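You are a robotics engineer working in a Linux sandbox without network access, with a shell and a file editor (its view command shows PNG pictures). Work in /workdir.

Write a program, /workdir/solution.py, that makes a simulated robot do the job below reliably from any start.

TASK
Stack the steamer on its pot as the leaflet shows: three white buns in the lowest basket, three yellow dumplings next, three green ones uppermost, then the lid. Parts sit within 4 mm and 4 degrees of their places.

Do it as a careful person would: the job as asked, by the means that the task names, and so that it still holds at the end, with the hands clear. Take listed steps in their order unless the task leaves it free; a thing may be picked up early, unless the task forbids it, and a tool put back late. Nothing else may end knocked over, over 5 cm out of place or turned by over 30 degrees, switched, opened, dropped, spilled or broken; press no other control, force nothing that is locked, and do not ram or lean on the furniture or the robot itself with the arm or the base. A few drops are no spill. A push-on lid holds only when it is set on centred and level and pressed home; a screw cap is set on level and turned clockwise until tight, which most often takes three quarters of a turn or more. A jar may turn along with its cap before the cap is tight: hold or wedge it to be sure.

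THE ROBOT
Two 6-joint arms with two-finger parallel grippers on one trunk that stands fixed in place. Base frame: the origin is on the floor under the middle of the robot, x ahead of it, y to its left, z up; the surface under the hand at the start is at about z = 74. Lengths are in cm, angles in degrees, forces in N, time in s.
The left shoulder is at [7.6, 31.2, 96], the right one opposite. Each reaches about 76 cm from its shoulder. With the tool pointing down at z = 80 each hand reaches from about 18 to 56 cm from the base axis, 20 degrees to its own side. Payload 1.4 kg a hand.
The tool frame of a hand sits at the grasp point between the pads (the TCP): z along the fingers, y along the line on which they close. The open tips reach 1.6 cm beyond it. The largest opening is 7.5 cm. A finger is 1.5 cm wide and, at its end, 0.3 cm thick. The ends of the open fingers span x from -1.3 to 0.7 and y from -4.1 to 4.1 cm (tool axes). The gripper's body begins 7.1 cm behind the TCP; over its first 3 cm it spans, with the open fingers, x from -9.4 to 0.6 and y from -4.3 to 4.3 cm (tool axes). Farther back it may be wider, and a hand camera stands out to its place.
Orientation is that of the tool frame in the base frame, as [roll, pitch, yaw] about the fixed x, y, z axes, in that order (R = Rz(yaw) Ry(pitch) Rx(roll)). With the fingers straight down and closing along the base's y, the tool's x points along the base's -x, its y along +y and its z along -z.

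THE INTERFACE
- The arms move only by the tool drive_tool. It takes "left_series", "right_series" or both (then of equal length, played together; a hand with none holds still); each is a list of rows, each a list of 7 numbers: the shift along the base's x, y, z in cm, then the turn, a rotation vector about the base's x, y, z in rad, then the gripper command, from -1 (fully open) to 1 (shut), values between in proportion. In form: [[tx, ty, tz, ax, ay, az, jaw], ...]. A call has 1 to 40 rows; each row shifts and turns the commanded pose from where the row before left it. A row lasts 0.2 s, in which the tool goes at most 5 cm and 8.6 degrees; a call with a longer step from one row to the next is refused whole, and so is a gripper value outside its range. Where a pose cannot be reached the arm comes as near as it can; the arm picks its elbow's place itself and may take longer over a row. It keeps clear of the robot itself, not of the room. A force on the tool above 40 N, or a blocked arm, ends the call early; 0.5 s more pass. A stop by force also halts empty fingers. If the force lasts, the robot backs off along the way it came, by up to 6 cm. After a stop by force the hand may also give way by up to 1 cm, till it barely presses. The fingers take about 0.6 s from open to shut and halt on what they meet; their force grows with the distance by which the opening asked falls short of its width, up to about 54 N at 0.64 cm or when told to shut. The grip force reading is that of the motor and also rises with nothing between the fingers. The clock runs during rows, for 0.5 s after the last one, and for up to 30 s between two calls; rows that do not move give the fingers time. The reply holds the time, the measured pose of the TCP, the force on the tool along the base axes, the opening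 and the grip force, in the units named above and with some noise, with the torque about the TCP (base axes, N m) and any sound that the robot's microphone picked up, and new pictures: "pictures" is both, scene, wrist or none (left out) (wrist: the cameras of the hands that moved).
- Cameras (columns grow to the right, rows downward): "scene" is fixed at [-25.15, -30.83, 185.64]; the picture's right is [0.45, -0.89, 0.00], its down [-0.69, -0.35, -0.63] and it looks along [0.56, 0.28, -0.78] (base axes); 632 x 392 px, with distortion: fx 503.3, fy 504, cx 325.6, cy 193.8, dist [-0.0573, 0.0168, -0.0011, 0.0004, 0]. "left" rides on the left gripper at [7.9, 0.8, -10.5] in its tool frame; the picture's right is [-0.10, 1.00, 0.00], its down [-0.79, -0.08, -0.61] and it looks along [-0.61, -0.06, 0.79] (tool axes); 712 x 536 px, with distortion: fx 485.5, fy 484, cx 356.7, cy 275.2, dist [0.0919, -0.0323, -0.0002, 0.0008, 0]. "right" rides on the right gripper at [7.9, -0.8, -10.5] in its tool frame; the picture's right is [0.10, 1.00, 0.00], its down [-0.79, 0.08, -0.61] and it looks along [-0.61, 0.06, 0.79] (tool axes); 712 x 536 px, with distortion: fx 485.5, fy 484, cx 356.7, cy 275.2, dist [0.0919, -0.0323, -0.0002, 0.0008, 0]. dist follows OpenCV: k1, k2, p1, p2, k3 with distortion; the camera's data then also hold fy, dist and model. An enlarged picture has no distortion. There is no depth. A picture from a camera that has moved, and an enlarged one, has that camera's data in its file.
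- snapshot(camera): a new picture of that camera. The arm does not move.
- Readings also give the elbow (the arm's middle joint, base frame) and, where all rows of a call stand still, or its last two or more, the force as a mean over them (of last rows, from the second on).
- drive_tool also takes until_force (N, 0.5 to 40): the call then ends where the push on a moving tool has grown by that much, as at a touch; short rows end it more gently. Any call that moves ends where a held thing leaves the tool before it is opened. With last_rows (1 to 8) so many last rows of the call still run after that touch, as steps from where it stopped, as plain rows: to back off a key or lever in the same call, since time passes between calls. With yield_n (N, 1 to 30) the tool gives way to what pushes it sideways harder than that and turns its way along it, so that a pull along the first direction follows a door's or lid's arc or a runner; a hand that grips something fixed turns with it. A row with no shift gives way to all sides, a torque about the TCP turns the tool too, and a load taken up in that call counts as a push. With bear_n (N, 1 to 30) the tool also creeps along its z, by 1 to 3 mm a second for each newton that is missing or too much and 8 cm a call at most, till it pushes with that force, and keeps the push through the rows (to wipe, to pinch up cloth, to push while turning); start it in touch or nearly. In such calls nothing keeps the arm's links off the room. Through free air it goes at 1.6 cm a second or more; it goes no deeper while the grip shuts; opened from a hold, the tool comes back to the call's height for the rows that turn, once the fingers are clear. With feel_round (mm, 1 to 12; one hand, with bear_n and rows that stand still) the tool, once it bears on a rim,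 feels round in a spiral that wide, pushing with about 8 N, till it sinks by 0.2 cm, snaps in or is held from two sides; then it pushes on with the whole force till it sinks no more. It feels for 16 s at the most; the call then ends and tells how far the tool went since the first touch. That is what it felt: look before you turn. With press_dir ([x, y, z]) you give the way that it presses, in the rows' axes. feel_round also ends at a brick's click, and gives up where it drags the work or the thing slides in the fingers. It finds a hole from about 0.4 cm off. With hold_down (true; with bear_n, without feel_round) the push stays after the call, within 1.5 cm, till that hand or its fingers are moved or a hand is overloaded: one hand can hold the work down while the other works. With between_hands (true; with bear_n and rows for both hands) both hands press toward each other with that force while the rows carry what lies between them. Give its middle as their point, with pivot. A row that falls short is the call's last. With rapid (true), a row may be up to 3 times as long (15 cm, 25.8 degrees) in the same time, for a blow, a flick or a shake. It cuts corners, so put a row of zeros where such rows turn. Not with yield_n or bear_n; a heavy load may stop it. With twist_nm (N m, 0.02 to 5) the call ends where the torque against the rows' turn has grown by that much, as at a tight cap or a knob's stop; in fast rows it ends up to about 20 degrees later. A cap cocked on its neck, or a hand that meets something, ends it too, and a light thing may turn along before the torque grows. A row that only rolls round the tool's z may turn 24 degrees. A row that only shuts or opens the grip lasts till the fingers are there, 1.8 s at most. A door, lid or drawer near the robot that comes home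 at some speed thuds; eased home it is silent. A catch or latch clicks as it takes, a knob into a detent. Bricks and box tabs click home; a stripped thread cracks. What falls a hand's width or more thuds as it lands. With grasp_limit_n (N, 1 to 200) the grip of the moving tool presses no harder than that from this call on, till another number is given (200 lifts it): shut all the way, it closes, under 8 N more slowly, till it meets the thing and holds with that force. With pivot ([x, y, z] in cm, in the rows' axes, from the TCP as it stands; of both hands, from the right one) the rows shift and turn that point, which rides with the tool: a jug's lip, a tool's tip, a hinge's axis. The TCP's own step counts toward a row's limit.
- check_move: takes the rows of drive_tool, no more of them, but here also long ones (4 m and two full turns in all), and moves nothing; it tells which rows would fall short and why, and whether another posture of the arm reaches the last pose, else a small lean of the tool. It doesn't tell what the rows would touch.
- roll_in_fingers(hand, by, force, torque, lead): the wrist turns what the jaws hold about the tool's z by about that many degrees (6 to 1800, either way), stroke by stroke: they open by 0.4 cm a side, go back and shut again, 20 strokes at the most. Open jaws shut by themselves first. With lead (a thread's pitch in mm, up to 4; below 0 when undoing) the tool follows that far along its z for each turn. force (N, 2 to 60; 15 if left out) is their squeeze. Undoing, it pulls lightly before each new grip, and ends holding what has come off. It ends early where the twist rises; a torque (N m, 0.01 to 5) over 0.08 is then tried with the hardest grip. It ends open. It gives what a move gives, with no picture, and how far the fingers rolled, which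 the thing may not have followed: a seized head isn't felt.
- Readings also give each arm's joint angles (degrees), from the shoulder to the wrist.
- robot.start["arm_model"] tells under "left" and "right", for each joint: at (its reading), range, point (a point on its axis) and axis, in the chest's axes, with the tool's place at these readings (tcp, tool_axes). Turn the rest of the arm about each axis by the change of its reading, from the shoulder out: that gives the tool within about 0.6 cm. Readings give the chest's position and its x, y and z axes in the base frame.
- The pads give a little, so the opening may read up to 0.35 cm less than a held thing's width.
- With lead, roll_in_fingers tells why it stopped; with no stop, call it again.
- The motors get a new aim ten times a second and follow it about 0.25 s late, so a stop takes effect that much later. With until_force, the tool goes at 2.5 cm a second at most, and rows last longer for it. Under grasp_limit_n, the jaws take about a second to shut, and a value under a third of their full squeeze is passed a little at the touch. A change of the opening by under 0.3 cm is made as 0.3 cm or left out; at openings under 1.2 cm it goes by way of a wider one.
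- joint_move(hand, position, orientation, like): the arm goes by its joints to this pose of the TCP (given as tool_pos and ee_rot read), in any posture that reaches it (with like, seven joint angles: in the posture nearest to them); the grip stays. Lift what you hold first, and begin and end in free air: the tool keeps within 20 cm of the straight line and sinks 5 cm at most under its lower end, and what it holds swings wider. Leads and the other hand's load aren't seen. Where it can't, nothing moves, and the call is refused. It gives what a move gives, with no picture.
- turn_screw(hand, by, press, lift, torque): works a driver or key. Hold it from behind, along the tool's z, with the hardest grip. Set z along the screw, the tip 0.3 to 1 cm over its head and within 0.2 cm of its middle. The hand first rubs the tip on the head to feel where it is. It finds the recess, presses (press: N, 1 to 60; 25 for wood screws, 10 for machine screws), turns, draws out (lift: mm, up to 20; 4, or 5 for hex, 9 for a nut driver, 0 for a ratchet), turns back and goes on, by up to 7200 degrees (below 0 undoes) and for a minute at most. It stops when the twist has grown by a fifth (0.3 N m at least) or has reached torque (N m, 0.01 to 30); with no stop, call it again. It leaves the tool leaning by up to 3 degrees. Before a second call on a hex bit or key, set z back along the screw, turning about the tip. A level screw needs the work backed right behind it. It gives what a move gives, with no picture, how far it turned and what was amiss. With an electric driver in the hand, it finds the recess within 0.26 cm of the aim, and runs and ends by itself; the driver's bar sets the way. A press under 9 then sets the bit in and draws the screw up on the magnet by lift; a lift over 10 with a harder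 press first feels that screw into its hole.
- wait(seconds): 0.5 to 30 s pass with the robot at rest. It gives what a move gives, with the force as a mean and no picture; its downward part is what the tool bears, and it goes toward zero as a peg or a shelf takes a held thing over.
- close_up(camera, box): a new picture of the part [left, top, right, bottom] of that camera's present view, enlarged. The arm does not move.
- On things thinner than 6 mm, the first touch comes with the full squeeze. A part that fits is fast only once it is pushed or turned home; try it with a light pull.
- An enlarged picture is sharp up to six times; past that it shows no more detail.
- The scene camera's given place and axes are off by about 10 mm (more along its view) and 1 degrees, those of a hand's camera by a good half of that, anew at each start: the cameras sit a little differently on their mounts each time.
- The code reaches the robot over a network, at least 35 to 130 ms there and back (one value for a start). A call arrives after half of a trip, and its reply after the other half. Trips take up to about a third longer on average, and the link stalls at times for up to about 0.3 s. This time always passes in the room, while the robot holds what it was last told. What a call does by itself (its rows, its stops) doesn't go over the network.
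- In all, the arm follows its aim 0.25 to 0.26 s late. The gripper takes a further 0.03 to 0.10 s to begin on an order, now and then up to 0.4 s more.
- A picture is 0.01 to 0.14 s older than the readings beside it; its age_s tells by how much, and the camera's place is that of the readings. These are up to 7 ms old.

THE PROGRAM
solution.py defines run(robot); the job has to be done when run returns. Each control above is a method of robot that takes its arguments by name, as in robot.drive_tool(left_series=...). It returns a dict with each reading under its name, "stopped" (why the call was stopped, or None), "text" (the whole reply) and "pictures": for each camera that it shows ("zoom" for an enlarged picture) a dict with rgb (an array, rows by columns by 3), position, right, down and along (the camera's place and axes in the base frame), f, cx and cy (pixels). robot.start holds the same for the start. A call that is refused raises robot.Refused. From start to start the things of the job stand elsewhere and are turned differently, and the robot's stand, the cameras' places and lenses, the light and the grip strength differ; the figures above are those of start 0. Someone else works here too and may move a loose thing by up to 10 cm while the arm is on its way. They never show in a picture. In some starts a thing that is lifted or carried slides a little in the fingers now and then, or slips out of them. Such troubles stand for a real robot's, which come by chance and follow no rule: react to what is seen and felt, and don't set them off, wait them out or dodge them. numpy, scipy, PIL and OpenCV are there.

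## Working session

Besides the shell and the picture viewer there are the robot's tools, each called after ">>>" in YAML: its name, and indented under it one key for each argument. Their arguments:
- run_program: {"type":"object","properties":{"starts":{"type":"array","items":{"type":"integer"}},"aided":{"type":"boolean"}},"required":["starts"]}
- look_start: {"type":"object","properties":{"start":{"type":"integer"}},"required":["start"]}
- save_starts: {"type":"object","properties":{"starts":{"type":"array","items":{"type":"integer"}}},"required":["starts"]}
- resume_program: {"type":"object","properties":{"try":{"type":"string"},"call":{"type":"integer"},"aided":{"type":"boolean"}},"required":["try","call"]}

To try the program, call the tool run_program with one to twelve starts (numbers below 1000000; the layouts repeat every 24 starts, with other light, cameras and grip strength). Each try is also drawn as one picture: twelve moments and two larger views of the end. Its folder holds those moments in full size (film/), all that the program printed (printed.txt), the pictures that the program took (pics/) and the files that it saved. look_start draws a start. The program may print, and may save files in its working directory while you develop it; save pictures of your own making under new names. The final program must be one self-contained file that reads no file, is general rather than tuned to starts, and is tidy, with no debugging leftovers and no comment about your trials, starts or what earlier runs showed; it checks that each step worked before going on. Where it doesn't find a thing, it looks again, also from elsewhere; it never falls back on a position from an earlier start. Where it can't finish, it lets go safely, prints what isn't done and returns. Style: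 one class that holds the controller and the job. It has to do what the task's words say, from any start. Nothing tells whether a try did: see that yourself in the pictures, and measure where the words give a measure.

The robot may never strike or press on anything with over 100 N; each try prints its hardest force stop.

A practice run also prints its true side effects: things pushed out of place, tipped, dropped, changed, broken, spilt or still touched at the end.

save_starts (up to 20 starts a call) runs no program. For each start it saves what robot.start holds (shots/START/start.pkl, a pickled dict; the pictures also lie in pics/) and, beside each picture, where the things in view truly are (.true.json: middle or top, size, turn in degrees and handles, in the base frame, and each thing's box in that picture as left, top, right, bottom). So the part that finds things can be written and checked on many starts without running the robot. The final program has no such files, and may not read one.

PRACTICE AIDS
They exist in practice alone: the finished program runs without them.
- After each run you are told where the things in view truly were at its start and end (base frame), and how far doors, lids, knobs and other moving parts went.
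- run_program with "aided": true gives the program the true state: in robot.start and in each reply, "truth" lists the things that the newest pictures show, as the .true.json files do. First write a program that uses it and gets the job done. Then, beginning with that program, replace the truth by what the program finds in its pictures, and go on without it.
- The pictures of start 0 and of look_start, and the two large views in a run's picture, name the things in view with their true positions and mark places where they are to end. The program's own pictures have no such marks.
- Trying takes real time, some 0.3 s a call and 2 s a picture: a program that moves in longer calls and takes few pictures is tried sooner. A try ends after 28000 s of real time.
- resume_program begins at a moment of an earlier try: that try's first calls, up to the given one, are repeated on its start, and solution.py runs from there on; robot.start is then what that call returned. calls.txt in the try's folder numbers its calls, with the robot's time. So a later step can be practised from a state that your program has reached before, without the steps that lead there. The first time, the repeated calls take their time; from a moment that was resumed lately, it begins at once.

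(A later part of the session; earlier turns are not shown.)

```bash
cd /workdir; cat src/f_job.py
```

```text
    # ------------------------------------------------------------ surveying
    def survey(self):
        """Look over the table from both sides, learn the arms' errors and find all parts."""
        views = []
        for hand in HANDS:
            self.drive(hand, [parked(hand)], FREE_PACE)
        for hand in HANDS:
            for pose in SURVEY[hand]:
                self.drive(hand, [inverse(hand, tool_pose(*pose))[0]], FREE_PACE)
                views.append(self.look(hand))
            self.drive(hand, [parked(hand)], FREE_PACE)
        self.take_stock(views)
        self.take_pot(views if self.of_kind("pot") else self.seek("pot"))
        self.recover()
        self.find_board()
        self.homes = [self.place(thing) for thing in self.things if thing.kind in ("basket", "lid")]

    def take_stock(self, views):
        """Go through the views three times: roughly, to find the parts, and to fit all of them together."""
        def start_over(doubt):
            self.covariance[:len(doubt), :len(doubt)] += doubt
            for hand in HANDS:
                self.learn_fingertips([view for view in views if view.hand == hand])
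            for view in views:
                self.enter(view)

        now, first_doubt = self.posture, self.covariance.copy()
        start_over(0 * first_doubt)
        self.rough_in(views)
        start_over(2 * self.covariance)
        for kind, count in PARTS.items():
            self.discover(kind, views, count)
        for thing in self.things:
            self.loosen(thing, 0.7 * np.array(STANDING))
        start_over(0.2 * first_doubt)
        for view in views * 2:
            self.study(view)
        self.assume(now)

    def take_pot(self, views):
        """Make the pot that these views show the base of the stack. The leaflet stands behind it."""
        self.base.thing, now = self.of_kind("pot")[0], self.posture
        self.handles = self.read_handles(views, self.base.thing)
        if self.leaflet is None:
            self.leaflet = frame(self.place(self.base.thing), self.handles * UP) @ frame((0, -LEAFLET_BEHIND, 0))
        before = apply(inv(self.leaflet), [self.place(self.base.thing)])[0, 1]
        self.leaflet = self.leaflet @ frame((0, min(before - SHAPES["pot"].radius, 0), 0))
        self.assume(now)

    def of_kind(self, kind):
        return [thing for thing in self.things if thing.kind == kind]

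    def lose(self, thing):
        """Strike off a thing that is not where it was thought to be."""
        self.last_places[thing.kind] = self.place(thing)
        self.things.remove(thing)
        for slot in (self.base, *self.slots):
            if slot.thing is thing:
                slot.thing = None

    def peer(self, target, steepness, views):
        """Add a view of a place to others, from somewhere else than they were taken, if there is such a post."""
        last = views[-1].hand if views else None
        for hand in sorted(HANDS, key=lambda name: norm(target - shoulder(name)) + 15 * (name == last)):
            with suppress(Setback):
                self.watch(hand, self.viewpoint(hand, target, steepness, unlike=[view.pose[:3, 3] for view in views]))
                views.append(self.look(hand))
                return

    def seek(self, kind):
        """Look for a missing part: round the place where it was, then all over the table. Returns its views."""
        targets = [(np.array([x, y, TABLE]), steepness, np.inf) for steepness in (60, 80) for x, y in SEARCH_PLACES]
        if kind in self.last_places:
            place = self.last_places.pop(kind)
            below = [self.place(t)[2] for t in self.things if norm((self.place(t) - place)[:2]) < WALL]
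            targets[:0] = [(np.array([*place[:2], max(below, default=TABLE) + 2]), 65, 20)] * 3
        views, tried = [], np.full((1, 3), np.inf)
        for target, steepness, reach in targets:
            self.peer(target, steepness, views)
            places = self.free_places(kind, target, reach)
            scores = self.search(kind, views[-8:], places) * (cdist(places, tried).min(1) > 2)
            print("seek", kind, target.round(1), scores.max(initial=0).round(2), len(places) and places[scores.argmax()].round(1))  # DEV
            if scores.max(initial=0) > 0.5:
                tried, close = np.vstack([tried, places[scores.argmax()]]), []
                for steepness in (70, 50, 40, 40) if kind in LAYERS else (60, 50):
                    self.peer(tried[-1] + middle(kind), steepness, close)
                now = self.posture
                found = self.discover(kind, close, 1, tried[-1], 3, RESTS.get(kind, ()))
                for view in close if found else ():
                    self.study(view)
                self.assume(now)
                if found:
                    return close
                views += close
        raise Impasse(f"a {kind} is not to be found")

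    # ------------------------------------------------------------ the leaflet
    def lay_out(self):
        """The leaflet's steps, each a list of slots to fill."""
        def slot(kind, below, offset=(0, 0, 0)):
            lift = 5.8 if kind in LAYERS else FOOT + 3.0
            self.slots.append(Record(kind=kind, below=below, offset=offset, lift=lift, thing=None, tries=0))
            return self.slots[-1]

        steps, below = [], self.base
        for kind in LAYERS:
            below = slot("basket", below)
            steps += [[below], [slot(kind, below, RING * level(angle)) for angle in (-90, 30, 150)]]
        return steps + [[slot("lid", below)]]

    def slot_places(self, slot):
        """Where a slot's part belongs, as told by the part below it and as told by the pot."""
        below = slot.below.thing
        seat = self.place(below) + seat_height(slot.kind, below.kind) * UP
        turns = self.handles + np.r_[self.turn(below), 0]
        bases = frame([seat, (*self.place(self.base.thing)[:2], seat[2])], np.outer(turns, UP))
        return apply(bases, [slot.offset])[:, 0]

    def slot_pose(self, slot):
        """The pose to aim at: between the two places, as far as the play of a seat allows."""
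        near, far = self.slot_places(slot)
        play = np.inf if slot.kind in LAYERS else 0.12
        return frame(near + unit(far - near) * min(0.5 * norm(far - near), play), self.handles * UP)

    def misfit(self, slot):
        """How far a slot's part is off: sideways, in height, in tilt and in the turn of its slats."""
        off = self.place(slot.thing) - self.slot_places(slot)
        tilt = np.degrees(norm(self.pose(slot.thing)[:2, 2]))
        return np.abs([norm(off[:, :2], axis=1).max(), off[0, 2], tilt, self.turn(slot.thing)])

    def fits(self, slot):
        """For each kind of misfit, whether it is small enough for the part to stay. Each new try widens the limits."""
        return self.misfit(slot) < np.multiply(SOFT_LIMITS if slot.kind in LAYERS else LIMITS, 0.9 + 0.1 * slot.tries)

    def seat(self, slot):
        """A part with about the right height and tilt rests flat on the one below, which sharpens the estimate."""
        def seating(state):
            return (inv(self.pose(slot.below.thing, state)) @ self.pose(slot.thing, state))[..., 2, [0, 1, 3]]

        if self.fits(slot)[1:3].all():
            height = seat_height(slot.kind, slot.below.kind)
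            self.correct(seating, np.array([0, 0, height]), np.diag([0.003, 0.003, 0.02]) ** 2)

    # ------------------------------------------------------------ picking and placing
    def lift_for(self, thing):
        """How far above its grip the hand must be to clear a thing, and the basket that it may lie in."""
        within = any(norm((self.place(thing) - self.place(basket))[:2]) < WALL for basket in self.of_kind("basket"))
        return 5.8 if within and thing.kind in LAYERS else LIFT

    def confirm(self, hand, thing):
        """Look whether a thing and its loose neighbours are still where they were."""
        self.look(hand)
        for other in self.things:
            loose = other is thing or not (self.is_placed(other) or self.riders(other))
            if loose and other.misses and norm(self.place(other) - self.place(thing)) < 15:
                self.lose(other)
                raise Setback(f"a {other.kind} is no longer where it was")

    def inspect(self, thing, hands):
        """Measure how a thing lies in the hand, where it may have slid."""
        self.loosen(thing, CARRIED)
        seen = [thing in self.look(hand).seen for hand in hands]
        if thing.misses and not any(seen):
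            raise Setback(f"the {thing.kind} is not seen in the {thing.hand} hand")

    def pick(self, thing, plan):
        """Grasp a thing as planned and lift it, with a check at each stage."""
        hand, lift, hold = plan.hand, self.lift_for(thing), HOLDS[thing.kind]
        grasp = frame(-self.centre(thing)) @ self.pose(thing) @ plan.grip

        def goal(height):
            return self.over(hand, frame(self.centre(thing)) @ grasp, height)

        self.open(hand, plan.opening)
        self.travel(hand, self.reach(hand, goal(lift)))
        thing.misses = 0
        self.confirm(hand, thing)
        self.settle(hand, goal(lift), ROUGH, tries=3)
        self.arms[hand].retreat = lift
        self.slide(hand, goal(0.9))
        self.confirm(hand, thing)
        self.settle(hand, goal(0), GRASPING, hovering=True)
        self.settle(hand, goal(0), GRASPING)
        if norm(step(self.tool(hand), goal(0))[:3]) > 0.6:
            self.failures.append(goal(0))
            self.loosen(thing, NUDGED)
            raise Setback(f"the {hand} hand does not get to the {thing.kind}")
        width = self.close(hand, thing.kind)
        print("closed", thing.kind, width, step(self.tool(hand), goal(0)).round(2))  # DEV
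        if not hold.widths[0] < width < hold.widths[1]:
            self.failures.append(goal(0))
            self.open(hand, plan.opening)
            self.lose(thing)
            raise Setback(f"the fingers missed the {thing.kind}")
        self.take_up(thing, plan)
        if thing.kind in LAYERS:
            self.look(hand)
        held = self.own_pose(thing)
        self.withdraw(hand)
        if self.posture[hand].opening < width - 0.25:
            self.inspect(thing, (hand,))
            if norm(step(held, self.own_pose(thing))[:3]) > 1:
                raise Setback(f"the {thing.kind} hangs too loosely in the {hand} hand")

    def take_up(self, thing, plan):
        """Hand a thing over to the fingers, which have drawn it to their middle."""
        arm = self.arms[plan.hand]
        for slot in self.slots:
            if slot.thing is thing:
                slot.thing = None
        held = inv(self.tool(plan.hand)) @ self.pose(thing) @ plan.tipping
        held[1, 3] -= (held @ inv(plan.tipping) @ plan.grip)[1, 3]
        self.reset(thing, held, SLID if thing.kind == "basket" else (0.08, 0.05, 0.08, 2, 2), plan.hand)
        thing.slats_doubt += 4 ** 2
        arm.load = thing
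        if thing.kind in LAYERS:
            depth = np.r_[0.06 * (inv(held) @ self.mount(plan.hand))[:3, 3], 0, 0, 0]
            self.forget(arm.errors["illusion"], np.diag(ARM_ERRORS["illusion"][1]) ** 2 + np.outer(depth, depth))

    def put(self, thing, slot, post):
        """Carry the held thing to its slot and let go there, while the other hand watches from its post."""
        hand, observer = thing.hand, OTHER[thing.hand]
        carry = Record(hand=hand, thing=thing, slot=slot, setting=self.plan_setting(thing, slot), lead=np.zeros(3))
        for _ in range(3):
            self.travel(hand, self.reach(hand, self.goal(carry, slot.lift + 0.5)))
            post = self.stand_by(observer, slot, self.goal(carry), post)
            self.reconsider(carry, (hand, observer))
            if norm(step(self.tool(hand), self.goal(carry, slot.lift))) < 10:
                break
        self.trim(carry, ROUGH, slot.lift)
        self.arms[hand].retreat = slot.lift
        set_down, tries = (self.set_in, 3) if thing.kind in LAYERS else (self.set_on, 4)
        for _ in range(tries):
            if set_down(carry):
                break
        self.release(hand, self.slot_pose(slot)[2, 3], slot)

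    def goal(self, carry, height=0):
        """The tool's pose, a height above where it is to let go of what it carries."""
        pose = frame(carry.lead) @ self.slot_pose(carry.slot) @ carry.setting @ inv(self.own_pose(carry.thing))
        return self.over(carry.hand, pose, height)

    def reconsider(self, carry, hands):
        """Look at a carried thing and at the part that is to take it, and plan anew how to set it down."""
        below = carry.slot.below.thing
        self.inspect(carry.thing, hands)
        if below.misses and not self.riders(below):
            self.look(OTHER[carry.hand])
        if below.misses > 1:
            raise Setback(f"the {below.kind} is no longer where it was")
        carry.setting = self.plan_setting(carry.thing, carry.slot)

    def trim(self, carry, tolerance, height=0, **options):
        self.settle(carry.hand, self.goal(carry, height), tolerance, self.own_pose(carry.thing)[:3, 3], **options)

    def landing(self, carry):
        return self.sunk(carry.hand, self.goal(carry), self.own_pose(carry.thing)[:3, 3])

    def lower(self, carry, leeway=np.inf):
        """Lower a carried thing by the shoulder alone, as long as it keeps within a leeway of its place."""
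        hand = carry.hand
        for _ in range(3):
            if self.landing(carry)[1] > self.posture[hand].joints[1] + 0.3:
                self.drive(hand, [self.landing(carry)], 0.3)
            pose = self.tool(hand, joints=self.landing(carry)) @ self.own_pose(carry.thing)
            if norm(step(self.slot_pose(carry.slot), pose)[:2]) > leeway:
                break

    def set_in(self, carry):
        """Lower a dumpling into its basket, as far as the rim leaves the fingers room. Tells whether it is there."""
        self.slide(carry.hand, self.goal(carry, 1.0))
        self.trim(carry, AIMING, hovering=True)
        gap = self.clearance(carry.hand, self.landing(carry)[None], HOLDS[carry.thing.kind].loose)[0]
        carry.setting[2, 3] = min(carry.setting[2, 3] + np.clip(RIM_GAP - gap, 0, DROPS[1]), DROPS[-1])
        print("   gap %.2f drop %.2f" % (gap, carry.setting[2, 3]))  # DEV
        self.trim(carry, AIMING, hovering=True, tries=3)
        self.lower(carry)
        self.trim(carry, SETTING, tries=3)
        error = step(self.slot_pose(carry.slot) @ carry.setting, self.pose(carry.thing))
        print("down?", error.round(2))  # DEV
        return error[2] < 0.45 and norm(error[:2]) < 0.22

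    def set_on(self, carry):
        """Lower a basket or the lid onto the stack. Tells whether it is seated; a next try aims against the miss."""
        observer = OTHER[carry.hand]
        self.slide(carry.hand, self.goal(carry, FOOT + 0.8))
        self.reconsider(carry, (observer,))
        self.trim(carry, SEATING, hovering=True)
        self.lower(carry, 0.22)
        self.inspect(carry.thing, (observer,))
        error = step(self.slot_pose(carry.slot), self.pose(carry.thing))
        print("seated?", error.round(2), round(self.turn(carry.thing), 1))  # DEV
        carry.lead[:2] -= 0.4 * np.clip(error[:2], -0.3, 0.3)
        return error[2] < 0.45 and norm(error[:2]) < 0.2 and abs(self.turn(carry.thing)) < 1.5

    def release(self, hand, height, slot=None):
        """Let go of what a hand holds, which then rests at a height, and draw the hand away."""
        thing = self.arms[hand].load
        self.hand_over(thing, height, slot)
        joints = self.solve(hand, np.array([self.tool(hand), *self.way_out(hand)]))[0]
        openings = HOLDS[thing.kind].loose + np.array([0.8, 0.4, 0])
        gaps = np.array([self.clearance(hand, joints, opening, thing).min() for opening in openings])
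        self.open(hand, openings[np.argmax(gaps > min(gaps[-1] - 0.03, 0.45))])
        print("   release", self.robot.n, gaps.round(2), self.posture[hand].opening)  # DEV
        self.withdraw(hand)

    def hand_over(self, thing, height, slot):
        """Note that a thing has left the hand, and which slot it fills."""
        self.leave(thing, height, (0.15, 0.15, 0.03, 0.5, 0.5) if thing.kind in LAYERS else (0.2, 0.2, 0.25, 2, 2))
        thing.slats_doubt += 2 ** 2
        if slot:
            slot.thing = thing
            slot.tries += 1
            self.loosen(slot.below.thing, (0.04, 0.04, 0, 0, 0))

    def way_out(self, hand):
        """Poses by which empty fingers leave a thing: back along their length, then up."""
        back = self.tool(hand) @ frame((0, 0, -1.5))
        return self.over(hand, back, 1.2), self.over(hand, back, self.arms[hand].retreat)

    def withdraw(self, hand):
        """Take the hand up out of what it is in."""
        arm = self.arms[hand]
        if arm.retreat:
            poses = [self.over(hand, self.tool(hand), arm.retreat)] if arm.load else self.way_out(hand)
            arm.retreat = 0
            self.slide(hand, *poses)

    def watch(self, hand, post):
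        """Bring a hand's camera to a post, with the fingers out of its view."""
        if abs(self.posture[hand].joints - post).max() > 5:
            self.travel(hand, post)
        if self.arms[hand].jaw > -1:
            self.open(hand, FULL_OPENING)

    def stand_by(self, observer, slot, end, post=None):
        """Watch a slot from a post that is clear of the other hand, which lets go there in the pose end."""
        hand = OTHER[observer]
        busy = [self.solve(hand, self.over(hand, end, height))[0] for height in (0, slot.lift + 0.5)]
        if post is None or self.clearance(observer, post[None], FULL_OPENING, other=busy)[0] < 1.5:
            target = self.place(slot.below.thing) + 7 * UP
            post = self.viewpoint(observer, target, 22 if slot.kind in LAYERS else 50, busy)
        self.watch(observer, post)
        return post

    def put_aside(self, hand):
        """Set what a hand holds down at a free home. A dumpling may roll there, so it has to be found anew."""
        thing = self.arms[hand].load
        pose = self.plan_aside(thing)
        self.travel(hand, self.reach(hand, self.over(hand, pose, LIFT)))
        self.arms[hand].retreat = LIFT
        self.slide(hand, self.over(hand, pose, 0.8))
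        self.settle(hand, pose, SETTING)
        self.release(hand, BOARD_TOP if thing.kind in LAYERS else TABLE)
        self.loosen(thing, NUDGED)
        if thing.kind in LAYERS:
            self.lose(thing)

    # ------------------------------------------------------------ the job
    def choose(self, slot):
        """The part for a slot, and the plan for it. One that has strayed into the basket comes first."""
        free = [slot.thing] if slot.thing else [t for t in self.of_kind(slot.kind) if not self.is_placed(t)]
        strays = [thing for thing in free if norm((self.place(thing) - self.place(self.base.thing))[:2]) < WALL]
        options = []
        for thing in sorted(strays or free, key=lambda t: -self.place(t)[1]):
            plan = self.plan(thing, slot)
            options.append((plan.merit, thing, plan))
            if plan.end is None: print("plan stray", thing.kind, self.centre(thing).round(1), plan.hand, round(plan.merit, 2), round(plan.opening, 1), plan.note)  # DEV
            if plan.end is not None: print("plan", thing.kind, self.place(thing).round(1), plan.hand, round(plan.merit, 2), round(plan.opening, 1),  # DEV
                  "tilt", np.degrees(np.arccos(-plan.end[2, 2])).round(), "incline", np.degrees(np.arcsin(plan.end[2, 1])).round(), "lean", norm(step(np.eye(4), plan.tipping)[3:]).round(),  # DEV
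                  "heads", bearing((self.pose(thing) @ plan.grip)[:3, 2]).round(), bearing(plan.end[:3, 2]).round())  # DEV
            if plan.merit > 0.8:
                break
        merit, thing, plan = max(options, key=lambda option: option[0])
        if not np.isfinite(merit):
            self.peer(self.centre(thing), 60, [])
            raise Setback(f"no hand can get a hold of the {slot.kind} at {self.place(thing).round(1)}")
        return thing, plan

    def fill(self, slot):
        """Bring a part into a slot, or set the one in it anew."""
        self.recover()
        thing, plan = self.choose(slot)
        if plan.end is None:
            self.pick(thing, plan)
            self.put_aside(plan.hand)
            raise Setback(f"a stray {thing.kind} had to go back to the board first")
        post = self.stand_by(OTHER[plan.hand], slot, plan.end)
        self.pick(thing, plan)
        self.put(thing, slot, post)

    def review(self, slots):
        """Look at the parts of a step with both cameras, until each has been seen twice."""
        things = [slot.thing for slot in slots]
        target = np.mean([self.place(thing) for thing in things], 0) + 3 * UP
        hands = sorted(HANDS, key=lambda hand: norm(self.tool(hand)[:3, 3] - target))
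        views = []
        for hand in hands * 2:
            with suppress(Setback):
                steepness = 70 if slots[0].kind in LAYERS else 55
                self.watch(hand, self.viewpoint(hand, target, steepness, unlike=[view.pose[:3, 3] for view in views]))
                views.append(self.look(hand))
                for thing in things:
                    if thing.misses and not any(thing in view.seen for view in views):
                        self.loosen(thing, SLID)
                        self.study(views[-1])
            sightings = [sum(thing in view.seen for view in views) for thing in things]
            if min(sightings) >= 2:
                break
        for slot in slots: print("reviewed", slot.kind, self.misfit(slot).round(2), sightings)  # DEV
        for thing, count in zip(things, sightings):
            if not count:
                if thing.misses:
                    self.lose(thing)
                raise Setback(f"the {thing.kind} is not seen at its place")

    def free_hands(self):
        for hand in HANDS:
            self.withdraw(hand)
            if self.arms[hand].load:
                self.put_aside(hand)

    def recover(self):
        """Get ready for a pick: the hands are free, and all parts are known."""
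        self.free_hands()
        for thing in list(self.things):
            if thing.misses > 1 and not self.is_placed(thing) and not self.riders(thing):
                self.lose(thing)
        for kind, count in PARTS.items():
            while len(self.of_kind(kind)) < count:
                views = self.seek(kind)
                if kind == "pot":
                    self.take_pot(views)

    def complete(self, slots):
        """Do one step of the leaflet, and mend it until it is right."""
        for _ in range(8 + 2 * len(slots)):
            try:
                for slot in slots:
                    if not slot.thing:
                        self.fill(slot)
                self.free_hands()
                self.review(slots)
                for slot in slots:
                    self.seat(slot)
                wrong = [slot for slot in slots if not self.fits(slot).all()]
                if not wrong:
                    return
                for slot in wrong:
                    self.fill(slot)
            except Setback as setback:
                print(f"Setback: {setback}.")
        raise Impasse(f"the step with the {slots[0].kind} did not succeed")

    def sign_off(self, slot):
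        """Tell how a slot's part sits, and whether that is within the task's limits."""
        misfit = self.misfit(slot)
        print(f"The {slot.kind} is {10 * norm(misfit[:2]):.1f} mm and {misfit[2:].max():.1f} degrees off its place.")
        return (misfit < TASK_LIMITS).all()

    def wind_up(self):
        """Set down what is still held, and take both hands clear of the work."""
        for _ in range(3):
            try:
                self.free_hands()
                for hand in HANDS:
                    self.travel(hand, parked(hand))
                return
            except (Setback, self.robot.Refused) as setback:
                print(f"Setback: {setback}.")
        print("The hands are not parked.")

    def run(self):
        """Do the job as far as it can be done, and tell what is left."""
        steps, done = self.lay_out(), []
        try:
            self.survey()
            for slots in steps:
                self.complete(slots)
                done += [slot for slot in slots if self.sign_off(slot)]
        except Exception as trouble:
            traceback.print_exc(file=LOG)  # DEV
            print(f"Stopped: {trouble}.")
        self.wind_up()
        undone = [slot.kind for slot in self.slots if slot not in done]
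        print("Not in place: " + ", ".join(undone) if undone else "The steamer is stacked.")


def run(robot):
    Steamer(robot).run()
```

```bash
cd /workdir; cat dev/g8.py; echo ------; cat dev/g4.py; echo -----; cat src/z_dev.py; cat mk.sh final.sh; cat dev/cl.py
```

```text
def EXPERIMENT(S):
    R = S.robot; out = []
    S.lay_out(); S.survey()
    C = dict(green=3.85, bun=4.45); BACK = dict(green=.62, bun=.7)
    for kind in C:
        order = sorted(S.of_kind(kind), key=lambda t: -S.place(t)[1]); c0 = C[kind]; hands = []
        for hand, thing in (('left', order[0]), ('right', order[2])):
            try:
                grips = body_grip(kind, -SIDE[hand] * np.arange(-12, 80, 6.0), np.array([51, 45, 39, 30])[:, None], 0).reshape(-1, 4, 4)
                m = S.rate(hand, S.pose(thing) @ grips, 6.3, LIFT, thing); grip = grips[m.argmax()]
                goal = lambda h: S.over(hand, S.pose(thing) @ grip, h)
                S.open(hand, 6.3); S.drive(hand, S.route(hand, S.reach(hand, goal(LIFT))), 4.0); S.look(hand)
                if thing.misses: continue
                S.settle(hand, goal(LIFT), ROUGH, tries=3); S.arms[hand].retreat = LIFT
                S.slide(hand, goal(0.9)); S.look(hand); S.settle(hand, goal(0), GRASPING, hovering=True); S.settle(hand, goal(0), GRASPING)
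                hands.append(hand)
            except Setback as s: print(s)
        def go(ws, n, move=0, **k):
            r = R.drive_tool(**{h + '_series': [[0, 0, move * (-1) ** j, 0, 0, 0, max(1 - 2 * ws[h] / 7.5, -1)] for j in range(n)] for h in ws}, **k)
            go.r = r
            return {h: (r[h + '_gripper_width'], r[h + '_grip_force'], bool(r['stopped']), r['clock'], ws[h]) for h in ws}
        live = list(hands)
        for k in range(85):
            if not live: break
            c = [go({h: c0 + S.random.uniform(.55, .9) for h in live}, 1, grasp_limit_n=200)]
            c += [go({h: c0 - BACK[kind] for h in live}, 6, grasp_limit_n=1)]
            if k % 2: c += [go({h: 0 if c[1][h][0] > c0 - BACK[kind] + .15 else c[1][h][0] - .04 for h in live}, 6, .005)]
            for h in list(live):
                out.append((kind, h, [x[h] for x in c]))
                if min(x[h][0] for x in c) < c0 - 1.0: live.remove(h); go({h: 6.3}, 1)
        go({h: 6.3 for h in hands}, 3, grasp_limit_n=200); S.take_in(go.r)
        pickle.dump(out, open('grips.pkl', 'wb'))
        if kind == 'green':
            for hand in hands:
                S.realign(hand, go.r); S.arms[hand].jaw = 1 - 2 * 6.3 / 7.5; S.withdraw(hand)
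            for hand in HANDS: S.park(hand)
------

def EXPERIMENT(S):
    R = S.robot; out = []
    group = int(R.start['left_tool_pos'][0] * 100 + R.start['right_tool_pos'][1] * 100) % 6
    S.lay_out(); S.survey()
    for i, thing in enumerate(sorted(S.of_kind('green'), key=lambda t: -S.place(t)[1])):
        best = None
        for hand in HANDS:
            grips = body_grip('green', np.arange(0, 360, 6.0), 45, 0)
            m = S.rate(hand, S.pose(thing) @ grips, 6.3, LIFT, thing)
            if best is None or m.max() > best[0]: best = m.max(), hand, grips[m.argmax()]
        _, hand, grip = best
        goal = lambda h: S.over(hand, S.pose(thing) @ grip, h)
        S.open(hand, 6.3); S.travel(hand, S.reach(hand, goal(LIFT))); S.look(hand); S.settle(hand, goal(LIFT), ROUGH, tries=3)
        S.slide(hand, goal(0.9)); S.look(hand); S.settle(hand, goal(0), GRASPING, hovering=True); S.settle(hand, goal(0), GRASPING)
        def go(w, n=1, **k):
            r = R.drive_tool(**{hand + '_series': [[0, 0, 0, 0, 0, 0, max(1 - 2 * w / 7.5, -1)]] * n}, **k)
            go.r = r
            return (r[hand + '_gripper_width'], r[hand + '_grip_force'], bool(r['stopped']), r['clock'])
        for k in range(36):
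            strategy = 'ABCD'[(k + i) % 4]
            start, limit, rows = dict(A=(4.5, 2, 14), B=(6.2, 2, 18), C=(6.2, 3, 18), D=(5.3, 1, 18))[strategy]
            c = [go(start + S.random.uniform(-.2, .2), 3)]
            c += [go(0, rows, grasp_limit_n=limit), go(0, 1)]
            out.append((strategy, c, i))
            if min(x[0] for x in c) < 2.7: break
        go(6.3, 3); S.take_in(go.r); S.realign(hand, go.r)
        S.arms[hand].jaw = 1 - 2 * 6.3 / 7.5
        S.arms[hand].retreat = LIFT; S.withdraw(hand)
        pickle.dump(out, open('grips.pkl', 'wb'))
-----


# ======================================================================== DEV
import pickle, time, traceback
np.set_printoptions(precision=2, suppress=True, linewidth=190)
KIND = {'steamer pot': 'pot', 'steamer basket': 'basket', 'steamer lid': 'lid', 'pork bun': 'bun', 'shumai dumpling': 'shumai', 'cabbage dumpling': 'green'}
LOG = open('dev.log', 'w')
def log(*a):
    print(*a, file=LOG, flush=True)
_print = print
def print(*a, **k):
    _print(*a, **{'file': LOG, 'flush': True, **k})
def overlay(v):
    im = v.rgb[..., ::-1].copy()
    cs, _ = cv2.findContours(v.clear, cv2.RETR_LIST, cv2.CHAIN_APPROX_SIMPLE); cv2.drawContours(im, cs, -1, (255, 128, 0), 1)
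    for th, sup, odd, n, px, f in getattr(v, 'log', []):
        for u, k in zip(px, f): cv2.circle(im, tuple((u * 16).astype(int).tolist()), 14, (0, 0, 255) if k else (255, 0, 255), -1, cv2.LINE_AA, 4)
        cv2.putText(im, '%s %.2f %.0f' % (th.kind[:2], sup, odd), tuple((px.mean(0) - (35, 0)).astype(int).tolist()), 0, .5, (255, 0, 0) if sup > .55 and odd < 40 else (0, 255, 255), 2)
    return im
EV = []
def pack(S, x):
    if isinstance(x, list): return [pack(S, y) for y in x]
    if isinstance(x, dict): return {k: pack(S, y) for k, y in x.items()}
    if isinstance(x, Record):
        if hasattr(x, 'soft'): return ('view', x.n)
        if hasattr(x, 'part'): return ('thing', x.id)
        if hasattr(x, 'below'): return ('slot', [i for i, o in enumerate(S.slots) if o is x][0])
        return ('record', dict(x.__dict__))
    return x
def op(name):
    def method(self, *a):
        self.depth += 1; packed = [pack(self, x) for x in a] if self.depth == 1 else None
        try: return getattr(Show, name)(self, *a)
        finally:
            self.depth -= 1
            if not self.depth: EV.append(('op', self.robot.n, name, packed, None if name == 'assume' else {t.id: (t.kind, self.place(t), t.hand) for t in self.things}))
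    return method
class Spy:
    def __init__(s, robot):
        s.r = robot; s.start = robot.start; s.Refused = robot.Refused; s.n = 0; s.truth = None; s.clock = 0; s.last = robot.start
    def __getattr__(s, name):
        def call(**k):
            r = getattr(s.r, name)(**k); s.n += 1
            if name == 'snapshot': s.truth = r.get('truth')
            if r.get('truth'): EV.append(('truth', s.n, name, [(KIND.get(t['name'], t['name']), *t['centre'], t.get('yaw', 0), t.get('tilt', 0)) for t in r['truth']]))
            if 'left_grip_force' in r: EV.append(('feel', s.n, r['clock'], {h: (r[h + '_gripper_width'], r[h + '_grip_force'], *r[h + '_wrist_force']) for h in HANDS}))
            if r.get('stopped') or 'heard' in r.get('text', '').lower() or 'sound' in r.get('text', '').lower(): print('EVENT', s.n, r.get('stopped'), [l for l in r['text'].split('\n') if 'sound' in l.lower() or 'heard' in l.lower()])
            if 'clock' in r: s.clock = r['clock']; s.last = r
            return r
        return call
class Show(Steamer):
    def slat_bearing(self, basket): return bearing(self.pose(basket)[:3, :3] @ level(basket.slats))
    shots = 0; moves = []; depth = 0; ids = 0
    def add(self, *a):
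        t = super().add(*a); self.ids += 1; t.id = self.ids; return t
    pot = property(lambda self: self.base.thing)
    def develop(self, hand, picture):
        v = super().develop(hand, picture); v.rgb = np.asarray(picture['rgb']); v.truth = self.robot.truth; v.n = self.robot.n
        EV.append(('view', v.n, hand, {k: x for k, x in picture.items() if k != 'rgb'})); return v
    def true_of(self, v, th):
        c = [t for t in v.truth or [] if KIND.get(t['name']) == th.kind]
        mid = apply(self.pose(th), [(0, 0, SHAPES[th.kind].height / 2)])[0]
        if not c: return None, mid
        t = min(c, key=lambda t: norm(np.array(t['centre']) - mid - getattr(self, 'gauge', 0)))
        return (t if norm(np.array(t['centre']) - mid) < 6 else None), mid
    def study(self, v):
        v.log = []
        super().study(v)
        if self.pot is not None:
            im = overlay(v); cv2.imwrite('v%03d.jpg' % v.n, im, [cv2.IMWRITE_JPEG_QUALITY, 85])
            s = []
            t, mid = self.true_of(v, self.pot)
            if t: self.gauge = np.array(t['centre']) - mid
            for th, sup, odd, n, px, f in v.log:
                x = '%s%s %.2f/%.0f' % (th.kind[:2], '*' if th.hand else '', sup, odd) + ('' if any(th is o for o in v.seen) else ' MISS')
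                t, mid = self.true_of(v, th)
                if t and (th.hand or norm(mid[:2] - self.place(self.pot)[:2]) < 8 or norm(mid - self.tool(v.hand)[:3, 3]) < 10):
                    x += ' e%s tl%.0f/%s' % ((mid + getattr(self, 'gauge', 0) - t['centre']).round(2), np.degrees(np.arccos(min(1, self.pose(th)[2, 2]))), t['tilt'])
                    s.append(x)
                elif 'MISS' in x or not v.truth and th.hand: s.append(x)
            for b, ang, share, cnt in getattr(v, 'slats', []):
                t, mid = self.true_of(v, b)
                rd = bearing(self.pose(b)[:3, :3] @ level(ang))
                s.append('sl%s %.1f sh%.2f n%d est %.1f' % ('*' if b.hand else '', wrap(rd - (t['yaw'] if t else self.handles), 180), share, cnt, wrap(self.slat_bearing(b) - (t['yaw'] if t else self.handles), 180)))
            v.slats = []
            print('   look', v.n, v.hand[0], 't%.0f' % self.robot.clock, len(v.seen), '|', ' | '.join(s))
        return v
    def drive(self, hand, path, pace):
        q0 = self.posture[hand].joints; a0 = self.arms[hand].aim
        super().drive(hand, path, pace)
        self.moves.append(dict(hand=hand, q0=q0, a0=a0, path=np.array(path), q=self.posture[hand].joints, aim=self.arms[hand].aim, n=self.robot.n, load=self.arms[hand].load and self.arms[hand].load.kind, held=self.arms[hand].load and self.own_pose(self.arms[hand].load)))
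    def settle(self, hand, goal, tolerance, point=(0, 0, 0), **k):
        def err(): return step(self.tool(hand, joints=self.sunk(hand, goal, point) if k.get('hovering') else None) @ frame(point), goal @ frame(point))
        n = self.robot.n; e0 = err()
        ok = super().settle(hand, goal, tolerance, point, **k)
        print('   settle' + 'H' * k.get('hovering', 0), self.robot.n, ok, self.robot.n - n, e0, '->', err())
        return ok
    def take_pot(self, views):
        super().take_pot(views); print('handles %.1f' % self.handles)
class Dev(Show):
    pass
NO_MENDING = False
for name in ('assume', 'study', 'take_stock', 'take_pot', 'find_board', 'discover', 'take_up', 'hand_over', 'loosen', 'lose', 'seat'): setattr(Dev, name, op(name))
def run(robot):
    S = Dev(Spy(robot)); t0 = time.process_time()
    try:
        EXPERIMENT(S) if 'EXPERIMENT' in globals() else S.run()
    except Exception:
        print(traceback.format_exc()); _print(traceback.format_exc()[-600:])
    pickle.dump(S.moves, open('moves.pkl', 'wb'))
    start = {k: x for k, x in robot.start.items() if k != 'pictures'}; start['pictures'] = {c: {k: x for k, x in p.items() if k != 'rgb'} for c, p in robot.start['pictures'].items()}
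    pickle.dump((start, EV), open('events.pkl', 'wb'))
    print('END', S.robot.n, S.robot.clock)
    _print('calls', S.robot.n, 'clock', S.robot.clock, 'cpu %.0f' % (time.process_time() - t0))
#!/bin/bash
# usage: mk.sh [experiment file]
cd /workdir; cat src/[a-y]_*.py src/z_dev.py $1 > solution.py; python -c "import ast;ast.parse(open('solution.py').read())"
#!/bin/bash
cd /workdir; cat src/[a-y]_*.py | grep -v '# DEV' > ${1:-solution.py}; python -c "import ast;ast.parse(open('${1:-solution.py}').read())"
import sys,glob
for d in sorted(glob.glob('/workdir/runs/%s_*'%sys.argv[1])):
    C=[(int(l.split()[0]),float(l.split()[1]),l.split()[3]) for l in open(d+'/calls.txt')]
    out=[]
    for i in range(1,len(C)-2):
        if C[i][2]=='drive_tool' and C[i+1][2]=='wait' and C[i+2][2]!='snapshot': out.append('%d(%.1f)'%(C[i][0],C[i][1]-C[i-1][1]))
    print(d[-2:],len(out),' '.join(out))
```

```bash
cd /workdir; ls runs | tail -20; ls runs/043*; ls runs/043*/ | head; for f in dev/gr1[0-3].py; do echo == $f; cat $f; done
```

```text
041_start81
041_start82
041_start83
041_start84
041_start85
041_start86
041_start87
042_start87
043_start88
043_start89
043_start90
043_start91
043_start92
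043_start93
043_start94
043_start95
043_start96
043_start97
043_start98
043_start99
runs/043_start88:
calls.txt
film
film.png
pics
printed.txt
solution.py

runs/043_start89:
calls.txt
film
film.png
pics
printed.txt
solution.py

runs/043_start90:
calls.txt
film
film.png
pics
printed.txt
solution.py

runs/043_start91:
calls.txt
film
film.png
pics
printed.txt
solution.py

runs/043_start92:
calls.txt
film
film.png
pics
printed.txt
solution.py

runs/043_start93:
calls.txt
film
film.png
pics
printed.txt
solution.py

runs/043_start94:
calls.txt
film
film.png
pics
printed.txt
solution.py

runs/043_start95:
calls.txt
film
film.png
pics
printed.txt
solution.py

runs/043_start96:
calls.txt
film
film.png
pics
printed.txt
solution.py

runs/043_start97:
calls.txt
film
film.png
pics
printed.txt
solution.py

runs/043_start98:
calls.txt
film
film.png
pics
printed.txt
solution.py

runs/043_start99:
calls.txt
film
film.png
pics
printed.txt
solution.py
runs/043_start88/:
calls.txt
film
film.png
pics
printed.txt
solution.py

runs/043_start89/:
calls.txt
== dev/gr10.py
import pickle,sys,glob,numpy as np
for d in sorted(glob.glob(f'/workdir/runs/{sys.argv[1]}_*')):
    out=pickle.load(open(d+'/grips.pkl','rb'))
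    for i in sorted({o[2] for o in out}):
        O=[o for o in out if o[2]==i]
        print(O[0][0],O[0][3],' '.join('%d>%d:%.0f%s%s(%.1f)'%(c[0][0]*100,c[1][0]*100,c[1][1],'!'*c[1][2],'>%d:%.0f%s'%(c[2][0]*100,c[2][1],'!'*c[2][2]) if abs(c[2][0]-c[1][0])>.04 or c[2][2] else '',c[1][3]-c[0][3]) for _,c,_,_ in O))
== dev/gr11.py
import pickle,sys,glob,numpy as np
for d in sorted(glob.glob(f'/workdir/runs/{sys.argv[1]}_*')):
    out=pickle.load(open(d+'/grips.pkl','rb'))
    for key in sorted({o[:2] for o in out}):
        O=[o[2] for o in out if o[:2]==key]
        print(d[-2:],*key,len(O),' '.join('%d%s%s'%(round(c[1][0]*100)%100+100*(c[1][0]>4),'!'*c[1][2],'>%d%s'%(c[2][0]*100,'!'*c[2][2]) if len(c)>2 and(abs(c[2][0]-c[1][0])>.04 or c[2][2]) else '') for c in O))
== dev/gr12.py
import pickle,glob,numpy as np
for d in sorted(glob.glob('/workdir/runs/025_*')):
    out=pickle.load(open(d+'/grips.pkl','rb'))
    for s in 'DG':
        O=[o[1] for o in out if o[0]==s]
        if O:
            a=np.array([[x[:2] for x in c] for c in O])
            print(d[-2:],s,len(O),'w',a[:,-1,0].round(2)[:14],'f',a[:,-1,1].mean().round(1),'first stage w %.2f f %.1f'%tuple(a[:,1].mean(0)))
print()
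# air test: how exactly the asked opening is met
for d in sorted(glob.glob('/workdir/runs/025_*'))[:6]:
    air=pickle.load(open(d+'/air.pkl','rb'))
    for w in (4.15,3.2):
        a=np.array([x[2] for x in air if x[0]==w]); print(d[-2:],w,'first',a[0::2,:,0].mean(0).round(2),a[0::2,:,0].std(0).round(2),'second',a[1::2,:,0].mean(0).round(2),a[1::2,:,0].std(0).round(2),end=' | ')
    print()
out=pickle.load(open('/workdir/runs/038_start0/grips.pkl','rb'))
print(len(out),out[0])
== dev/gr13.py
import pickle,glob,numpy as np
for d in sorted(glob.glob('/workdir/runs/024_*')):
    out=pickle.load(open(d+'/grips.pkl','rb'))
    for s in 'AB':
        O=[o[1] for o in out if o[0]==s]
        print(d[-2:],s,len(O),' '.join('%d/%.0f%s'%(round(c[1][0]*100)-300,c[1][1],'!'*c[1][2])+('>%d/%.0f'%(round(c[2][0]*100)-300,c[2][1]) if abs(c[2][0]-c[1][0])>.03 else '') for c in O))
for d in sorted(glob.glob('/workdir/runs/025_*')):
    out=pickle.load(open(d+'/grips.pkl','rb'))
    for s in 'DG':
        O=[o[1] for o in out if o[0]==s]
        if O: print(d[-2:],s,len(O),'min',min(x[0] for c in O for x in c),'maxf',max(x[1] for c in O for x in c), 'stops',sum(x[2] for c in O for x in c), O[-1] if len(O)<36 else '')
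out=pickle.load(open('/workdir/runs/038_start0/grips.pkl','rb'))
for s in 'XYZUVW':
    O=[o for o in out if o[0]==s]
    if O: print(s,O[0][3],len(O),' '.join('%d%s'%(round(o[1][1][0]*100),'!'*o[1][1][2])+('>%d'%(o[1][2][0]*100) if abs(o[1][2][0]-o[1][1][0])>.03 else '') for o in O))
```

```bash
cd /workdir; python dev/gr13.py 2>&1 | cut -c1-600; for f in dev/g5.py dev/g6.py dev/g7.py; do echo == $f; cat $f; done
```

```text
t0 A 24 45/12>17/3 23/8>15/3 39/2>30/2 28/2!>17/1 19/1 19/0 19/1 19/1 21/1 21/0 23/1 15/1 17/1 17/1 28/0 28/0 19/1 19/0! 21/1! 12/1 15/0 23/0 17/1 17/1
t0 B 24 21/2! 8/4! 21/3! 10/4! 23/2 12/3! 19/3! 23/2 12/3! 17/2! 21/3! 19/0! 19/0 21/0 21/0 21/0 23/1 23/0 23/0 23/0 23/0 23/0 23/0 23/0
11 A 24 29/8>15/2 22/6>15/3 25/9>11/3 15/6>8/3 33/10>15/3 29/10>11/3 18/7 11/4>4/1 15/2 18/0>15/0 4/4 15/1 18/1 18/10>4/2 15/1 18/1 18/1! 18/1! 22/1>18/0 22/1 22/1 15/1 15/2 18/10>4/1
11 B 24 8/4! 1/4!>8/3 4/3! 18/2! 11/2! 11/4! 4/4! 33/1!>15/0 18/1 18/0 18/1 18/1 33/0>22/0 33/0>25/0 25/0 22/1 22/0 22/0 22/0 22/0 25/0 25/0 25/0 29/0
17 A 24 17/0! 19/1 19/0 19/1 4/2 23/0 15/1 17/1 17/1 17/1 19/1 19/1 19/0 19/0 19/0 10/0 12/1 12/1 15/1 15/1 17/1 17/1 17/0 19/0
17 B 24 21/2! 4/4! 1/4!>-3/5 12/3! 1/4!>4/4 4/5! 21/0! 21/1 23/0 23/0 23/0 23/0 23/0 23/0 23/0 23/0 23/0 23/0 23/0 23/0 23/0 23/0 23/0 23/0
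t8 A 24 17/7>10/4 26/7>17/3 22/7>13/3 29/6>20/2 26/6>19/3 31/10>17/3 33/10>13/4 22/4 29/8>19/2 29/4>22/3 15/8>6/4 37/3>33/2 28/6>20/2 28/2! 26/3>22/2 19/10>-5/5 26/4>22/2 29/2!>20/0 13/1 17/1 17/1 2/2! 17/1 22/11>2/1
t8 B 24 11/3! 13/3! 10/3! 4/4! 10/4! 2/4! 17/4! 20/3! 2/4! 2/4! 17/4!>26/0 26/0 26/0 26/0 26/0 26/0 26/0 26/0 26/0 26/0 26/0 26/0 26/0 26/0
t0 D 36 min 3.23 maxf 6.3 stops 11 
t1 G 36 min 3.32 maxf 0.4 stops 1 
10 G 36 min 3.22 maxf 1.4 stops 3 
12 G 36 min 3.23 maxf 4.1 stops 5 
t2 G 36 min 3.08 maxf 3.7 stops 36 
t3 D 36 min 3.25 maxf 2.0 stops 5 
t4 G 5 min 2.59 maxf 10.8 stops 2 [(4.16, 0.0, False, 182.9), (3.66, 0.1, False, 183.8), (2.59, 10.8, True, 184.7), (3.33, 0.0, False, 185.6)]
t5 G 36 min 3.3 maxf 1.2 stops 1 
t6 D 36 min 3.25 maxf 2.0 stops 3 
t7 G 36 min 3.17 maxf 2.5 stops 20 
t8 D 36 min 3.35 maxf 0.6 stops 0 
t9 G 36 min 3.21 maxf 2.2 stops 5 
X green 40 319 299>330 310 319 319 319 310 319 299>330 319 299 299>330 319 310 301 301 301>332 312 312 321 321 301 312 321 312 312 301 301 301 312 304 323 323 304 304 304 304 301 312 321
Y green 4 312>284 310 293 286>273
Z green 5 361>354 345!>332 374>282 345>299 341>262
U bun 40 436 411 431 407 411 416 436 429 392 431 433 427 411 416 411 414 427 389 389 414 409 414 407 429 431 414 427 411 433 427 429 411 407 411 407 385 429 431 414 409
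V bun 40 429 422 409>381 425 427 438>413 436 429 431 425 427 429 429 431 407 429 403 425 427 429 411 394 427 387 429 431 425 427 392 433 407 429 429 431 392 422 407 409 422 407
W bun 4 403>394 414>400 409>396 372>299
== dev/g5.py

def EXPERIMENT(S):
    R = S.robot; out = []
    group = int(R.start['left_tool_pos'][0] * 100 + R.start['right_tool_pos'][1] * 100) % 4
    S.lay_out(); S.survey()
    S.has_lost_load = lambda hand: False
    for i, thing in enumerate(sorted(S.of_kind('shumai'), key=lambda t: -S.place(t)[1])):
        strategy = 'abcd'[(group + i) % 4]
        limit, roll = dict(a=(5, -10), b=(4, -10), c=(4, 0), d=(4, -10))[strategy]
        best = None
        for hand in HANDS:
            grips = body_grip('shumai', np.arange(0, 360, 6.0), 36, roll)
            m = S.rate(hand, S.pose(thing) @ grips, 6, LIFT, thing)
            if best is None or m.max() > best[0]: best = m.max(), hand, grips[m.argmax()]
        _, hand, grip = best
        def true():
            c = [t for t in R.last['truth'] if 'shumai' in t['name']]
            return min(c, key=lambda t: norm(np.array(t['centre'][:2]) - S.place(thing)[:2]))
        shift = np.zeros(3)
        goal = lambda h: S.over(hand, frame(shift) @ S.pose(thing) @ grip, h)
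        def note(tag):
            t = true(); r = R.last
            c.append((tag, r[hand + '_gripper_width'], r[hand + '_grip_force'], S.tool(hand)[2, 3] - t['centre'][2], t['tilt'], r['clock'], R.n))
        S.open(hand, 6); S.travel(hand, S.reach(hand, goal(LIFT))); S.look(hand); S.settle(hand, goal(LIFT), ROUGH, tries=3)
        S.slide(hand, goal(0.9)); S.look(hand); first = np.array(true()['centre'])
        print('strategy', strategy, first)
        for k in range(14):
            c = []; out.append((strategy, i, c))
            try:
                shift = (np.array(true()['centre']) - first) * (1, 1, 0)
                if norm(shift) > 1.5 or true()['tilt'] > 20: break
                S.settle(hand, goal(0), (0.25, 0.25, 0.25, 4, 4, 4), tries=3)
                S.arms[hand].jaw = 1.0
                S.play(hand, np.zeros((18, 6)), grasp_limit_n=limit); note('close')
                if strategy == 'b':
                    S.play(hand, np.zeros((3, 6)), grasp_limit_n=2); note('then')
                if strategy == 'd':
                    S.arms[hand].jaw = 1 - 2 * (S.posture[hand].opening - 0.1) / 7.5
                    S.play(hand, np.zeros((3, 6))); note('then')
                down = S.posture[hand].joints
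                S.slide(hand, S.over(hand, S.tool(hand), LIFT)); note('up')
                S.drive(hand, [down], 0.8); note('down')
                S.open(hand, 6)
            except Setback as s:
                note('setback'); S.open(hand, 6)
            if min(x[1] for x in c) < 2.75 and min(x[1] for x in c) > 1: break
        S.open(hand, 6); S.arms[hand].retreat = LIFT; S.withdraw(hand)
        pickle.dump(out, open('grips.pkl', 'wb'))
== dev/g6.py

def EXPERIMENT(S):
    R = S.robot
    seed = int(abs(R.start['left_tool_pos'][0] * 100 + R.start['right_tool_pos'][1] * 100)); rng = np.random.default_rng(seed)
    steps = S.lay_out(); S.survey(); S.complete(steps[0])
    def true(kind, place):
        c = [t for t in R.last['truth'] if KIND.get(t['name']) == kind]
        t = min(c, key=lambda t: norm(np.array(t['centre'][:2]) - place[:2] - S.gauge[:2]))
        return np.r_[np.array(t['centre']) - S.gauge, t['tilt']].round(1)
    for trial in range(5):
        kind = LAYERS[(seed + trial) % 3]
        thing = min(S.of_kind(kind), key=lambda t: norm(S.place(t) - (40, 10, 75)))
        print('=== TRIAL', trial, kind, R.n)
        try:
            grips = body_grip(kind, np.arange(0, 360, 6.0), np.array([54, 48, 42])[:, None], 0).reshape(-1, 4, 4)
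            ms = [S.rate(h, S.pose(thing) @ grips, 6, LIFT, thing) for h in HANDS]
            k = int(ms[1].max() > ms[0].max() + .3); hand = HANDS[k]
            S.pick(thing, Record(hand=hand, opening=6, grip=grips[np.argmax(np.minimum(ms[k], .7) - .001 * np.arange(len(grips)))], tipping=np.eye(4), end=None))
            for _ in range(200):
                place = S.place(S.base.thing) + (rng.uniform(-22, -4), rng.uniform(-12, 16), 0); place[2] = 76
                if apply(inv(S.board), [place])[0, 1] * np.sign(apply(inv(S.board), [S.place(S.base.thing)])[0, 1]) < 0: continue
                if any(norm((S.place(t) - place)[:2]) < SHAPES[t.kind].radius + 2.8 for t in S.things if t is not thing): continue
                poses = tool_pose(place + 5 * UP, rng.uniform(0, 360, 40), rng.uniform(-62, -50 if kind != 'shumai' else -20, 40))
                m = S.rate(hand, poses, 6, LIFT, thing)
                if m.max() > .7: break
            pose = poses[m.argmax()]
            S.travel(hand, S.reach(hand, S.over(hand, pose, LIFT))); S.slide(hand, pose); S.arms[hand].retreat = LIFT
            S.open(hand, 6); S.lose(thing); S.withdraw(hand)
            print('dropped at', place.round(1), true(kind, place))
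            for cycle in range(5):
                known = list(S.things); S.recover()
                new = [t for t in S.things if t not in known and t.kind == kind]
                thing = new[-1] if new else thing
                print('FOUND', cycle, kind, R.n, S.centre(thing).round(1), 'tilt %.0f' % np.degrees(np.arccos(min(1, S.pose(thing)[2, 2]))), 'true', true(kind, S.centre(thing)))
                if S.pose(thing)[2, 2] > .98 and S.beyond_board(S.place(thing)[None])[0] < -1: break
                plan = max([S.plan_stray(h, thing) for h in HANDS], key=lambda p: p.merit)
                print('plan', plan.hand, round(plan.merit + 3, 2), plan.opening, {k: float(v) for k, v in plan.note.items()})
                if not np.isfinite(plan.merit): break
                try:
                    S.pick(thing, plan); S.put_aside(plan.hand)
                except Setback as s: print('SETBACK', s)
        except (Setback, Impasse) as s:
            print('FAILED', s)
            if isinstance(s, Impasse): break
            S.recover()
== dev/g7.py

def EXPERIMENT(S):
    R = S.robot; out = []
    S.lay_out(); S.survey()
    C = dict(green=3.85, bun=4.45)
    things = [t for kind in C for t in sorted(S.of_kind(kind), key=lambda t: -S.place(t)[1])]
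    for i, thing in enumerate(things):
        best = None; c0 = C[thing.kind]
        for hand in HANDS:
            grips = body_grip(thing.kind, np.arange(0, 360, 6.0), 45, 0)
            m = S.rate(hand, S.pose(thing) @ grips, 6.3, LIFT, thing)
            if best is None or m.max() > best[0]: best = m.max(), hand, grips[m.argmax()]
        _, hand, grip = best
        goal = lambda h: S.over(hand, S.pose(thing) @ grip, h)
        S.open(hand, 6.3); S.travel(hand, S.reach(hand, goal(LIFT))); S.look(hand); S.settle(hand, goal(LIFT), ROUGH, tries=3)
        S.slide(hand, goal(0.9)); S.look(hand); S.settle(hand, goal(0), GRASPING, hovering=True); S.settle(hand, goal(0), GRASPING)
        def go(ws, move=0, **k):
            r = R.drive_tool(**{hand + '_series': [[0, 0, move * (-1) ** j, 0, 0, 0, max(1 - 2 * w / 7.5, -1)] for j, w in enumerate(ws)]}, **k)
            go.r = r
            return (r[hand + '_gripper_width'], r[hand + '_grip_force'], bool(r['stopped']), r['clock'])
        strategy = 'XYZUVW'[i]
        for k in range(40):
            c = [go([c0 + 0.6 + S.random.uniform(0, .3)])]
            if strategy == 'X': c += [go([c0 - .65] * 2, grasp_limit_n=2), go([c0 - .65] * 4, .01)]
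            if strategy == 'Y': c += [go([c0 - .65, 0, 0], grasp_limit_n=2), go([0] * 4, .01)]
            if strategy == 'Z': c += [go([c0 - .4], grasp_limit_n=2), go([0] * 4, .01)]
            if strategy == 'U': c += [go([c0 - .6] * 2, grasp_limit_n=1), go([c0 - .6] * 4, .01)]
            if strategy == 'V': c += [go([c0 - .45, 0, 0], grasp_limit_n=1), go([0] * 4, .01)]
            if strategy == 'W': c += [go([0], grasp_limit_n=2), go([0] * 4, .01)]
            out.append((strategy, c, i, thing.kind))
            if min(x[0] for x in c) < c0 - 1.1: break
        go([6.3] * 3); S.take_in(go.r); S.realign(hand, go.r)
        S.arms[hand].jaw = 1 - 2 * 6.3 / 7.5
        S.arms[hand].retreat = LIFT; S.withdraw(hand)
        pickle.dump(out, open('grips.pkl', 'wb'))
```

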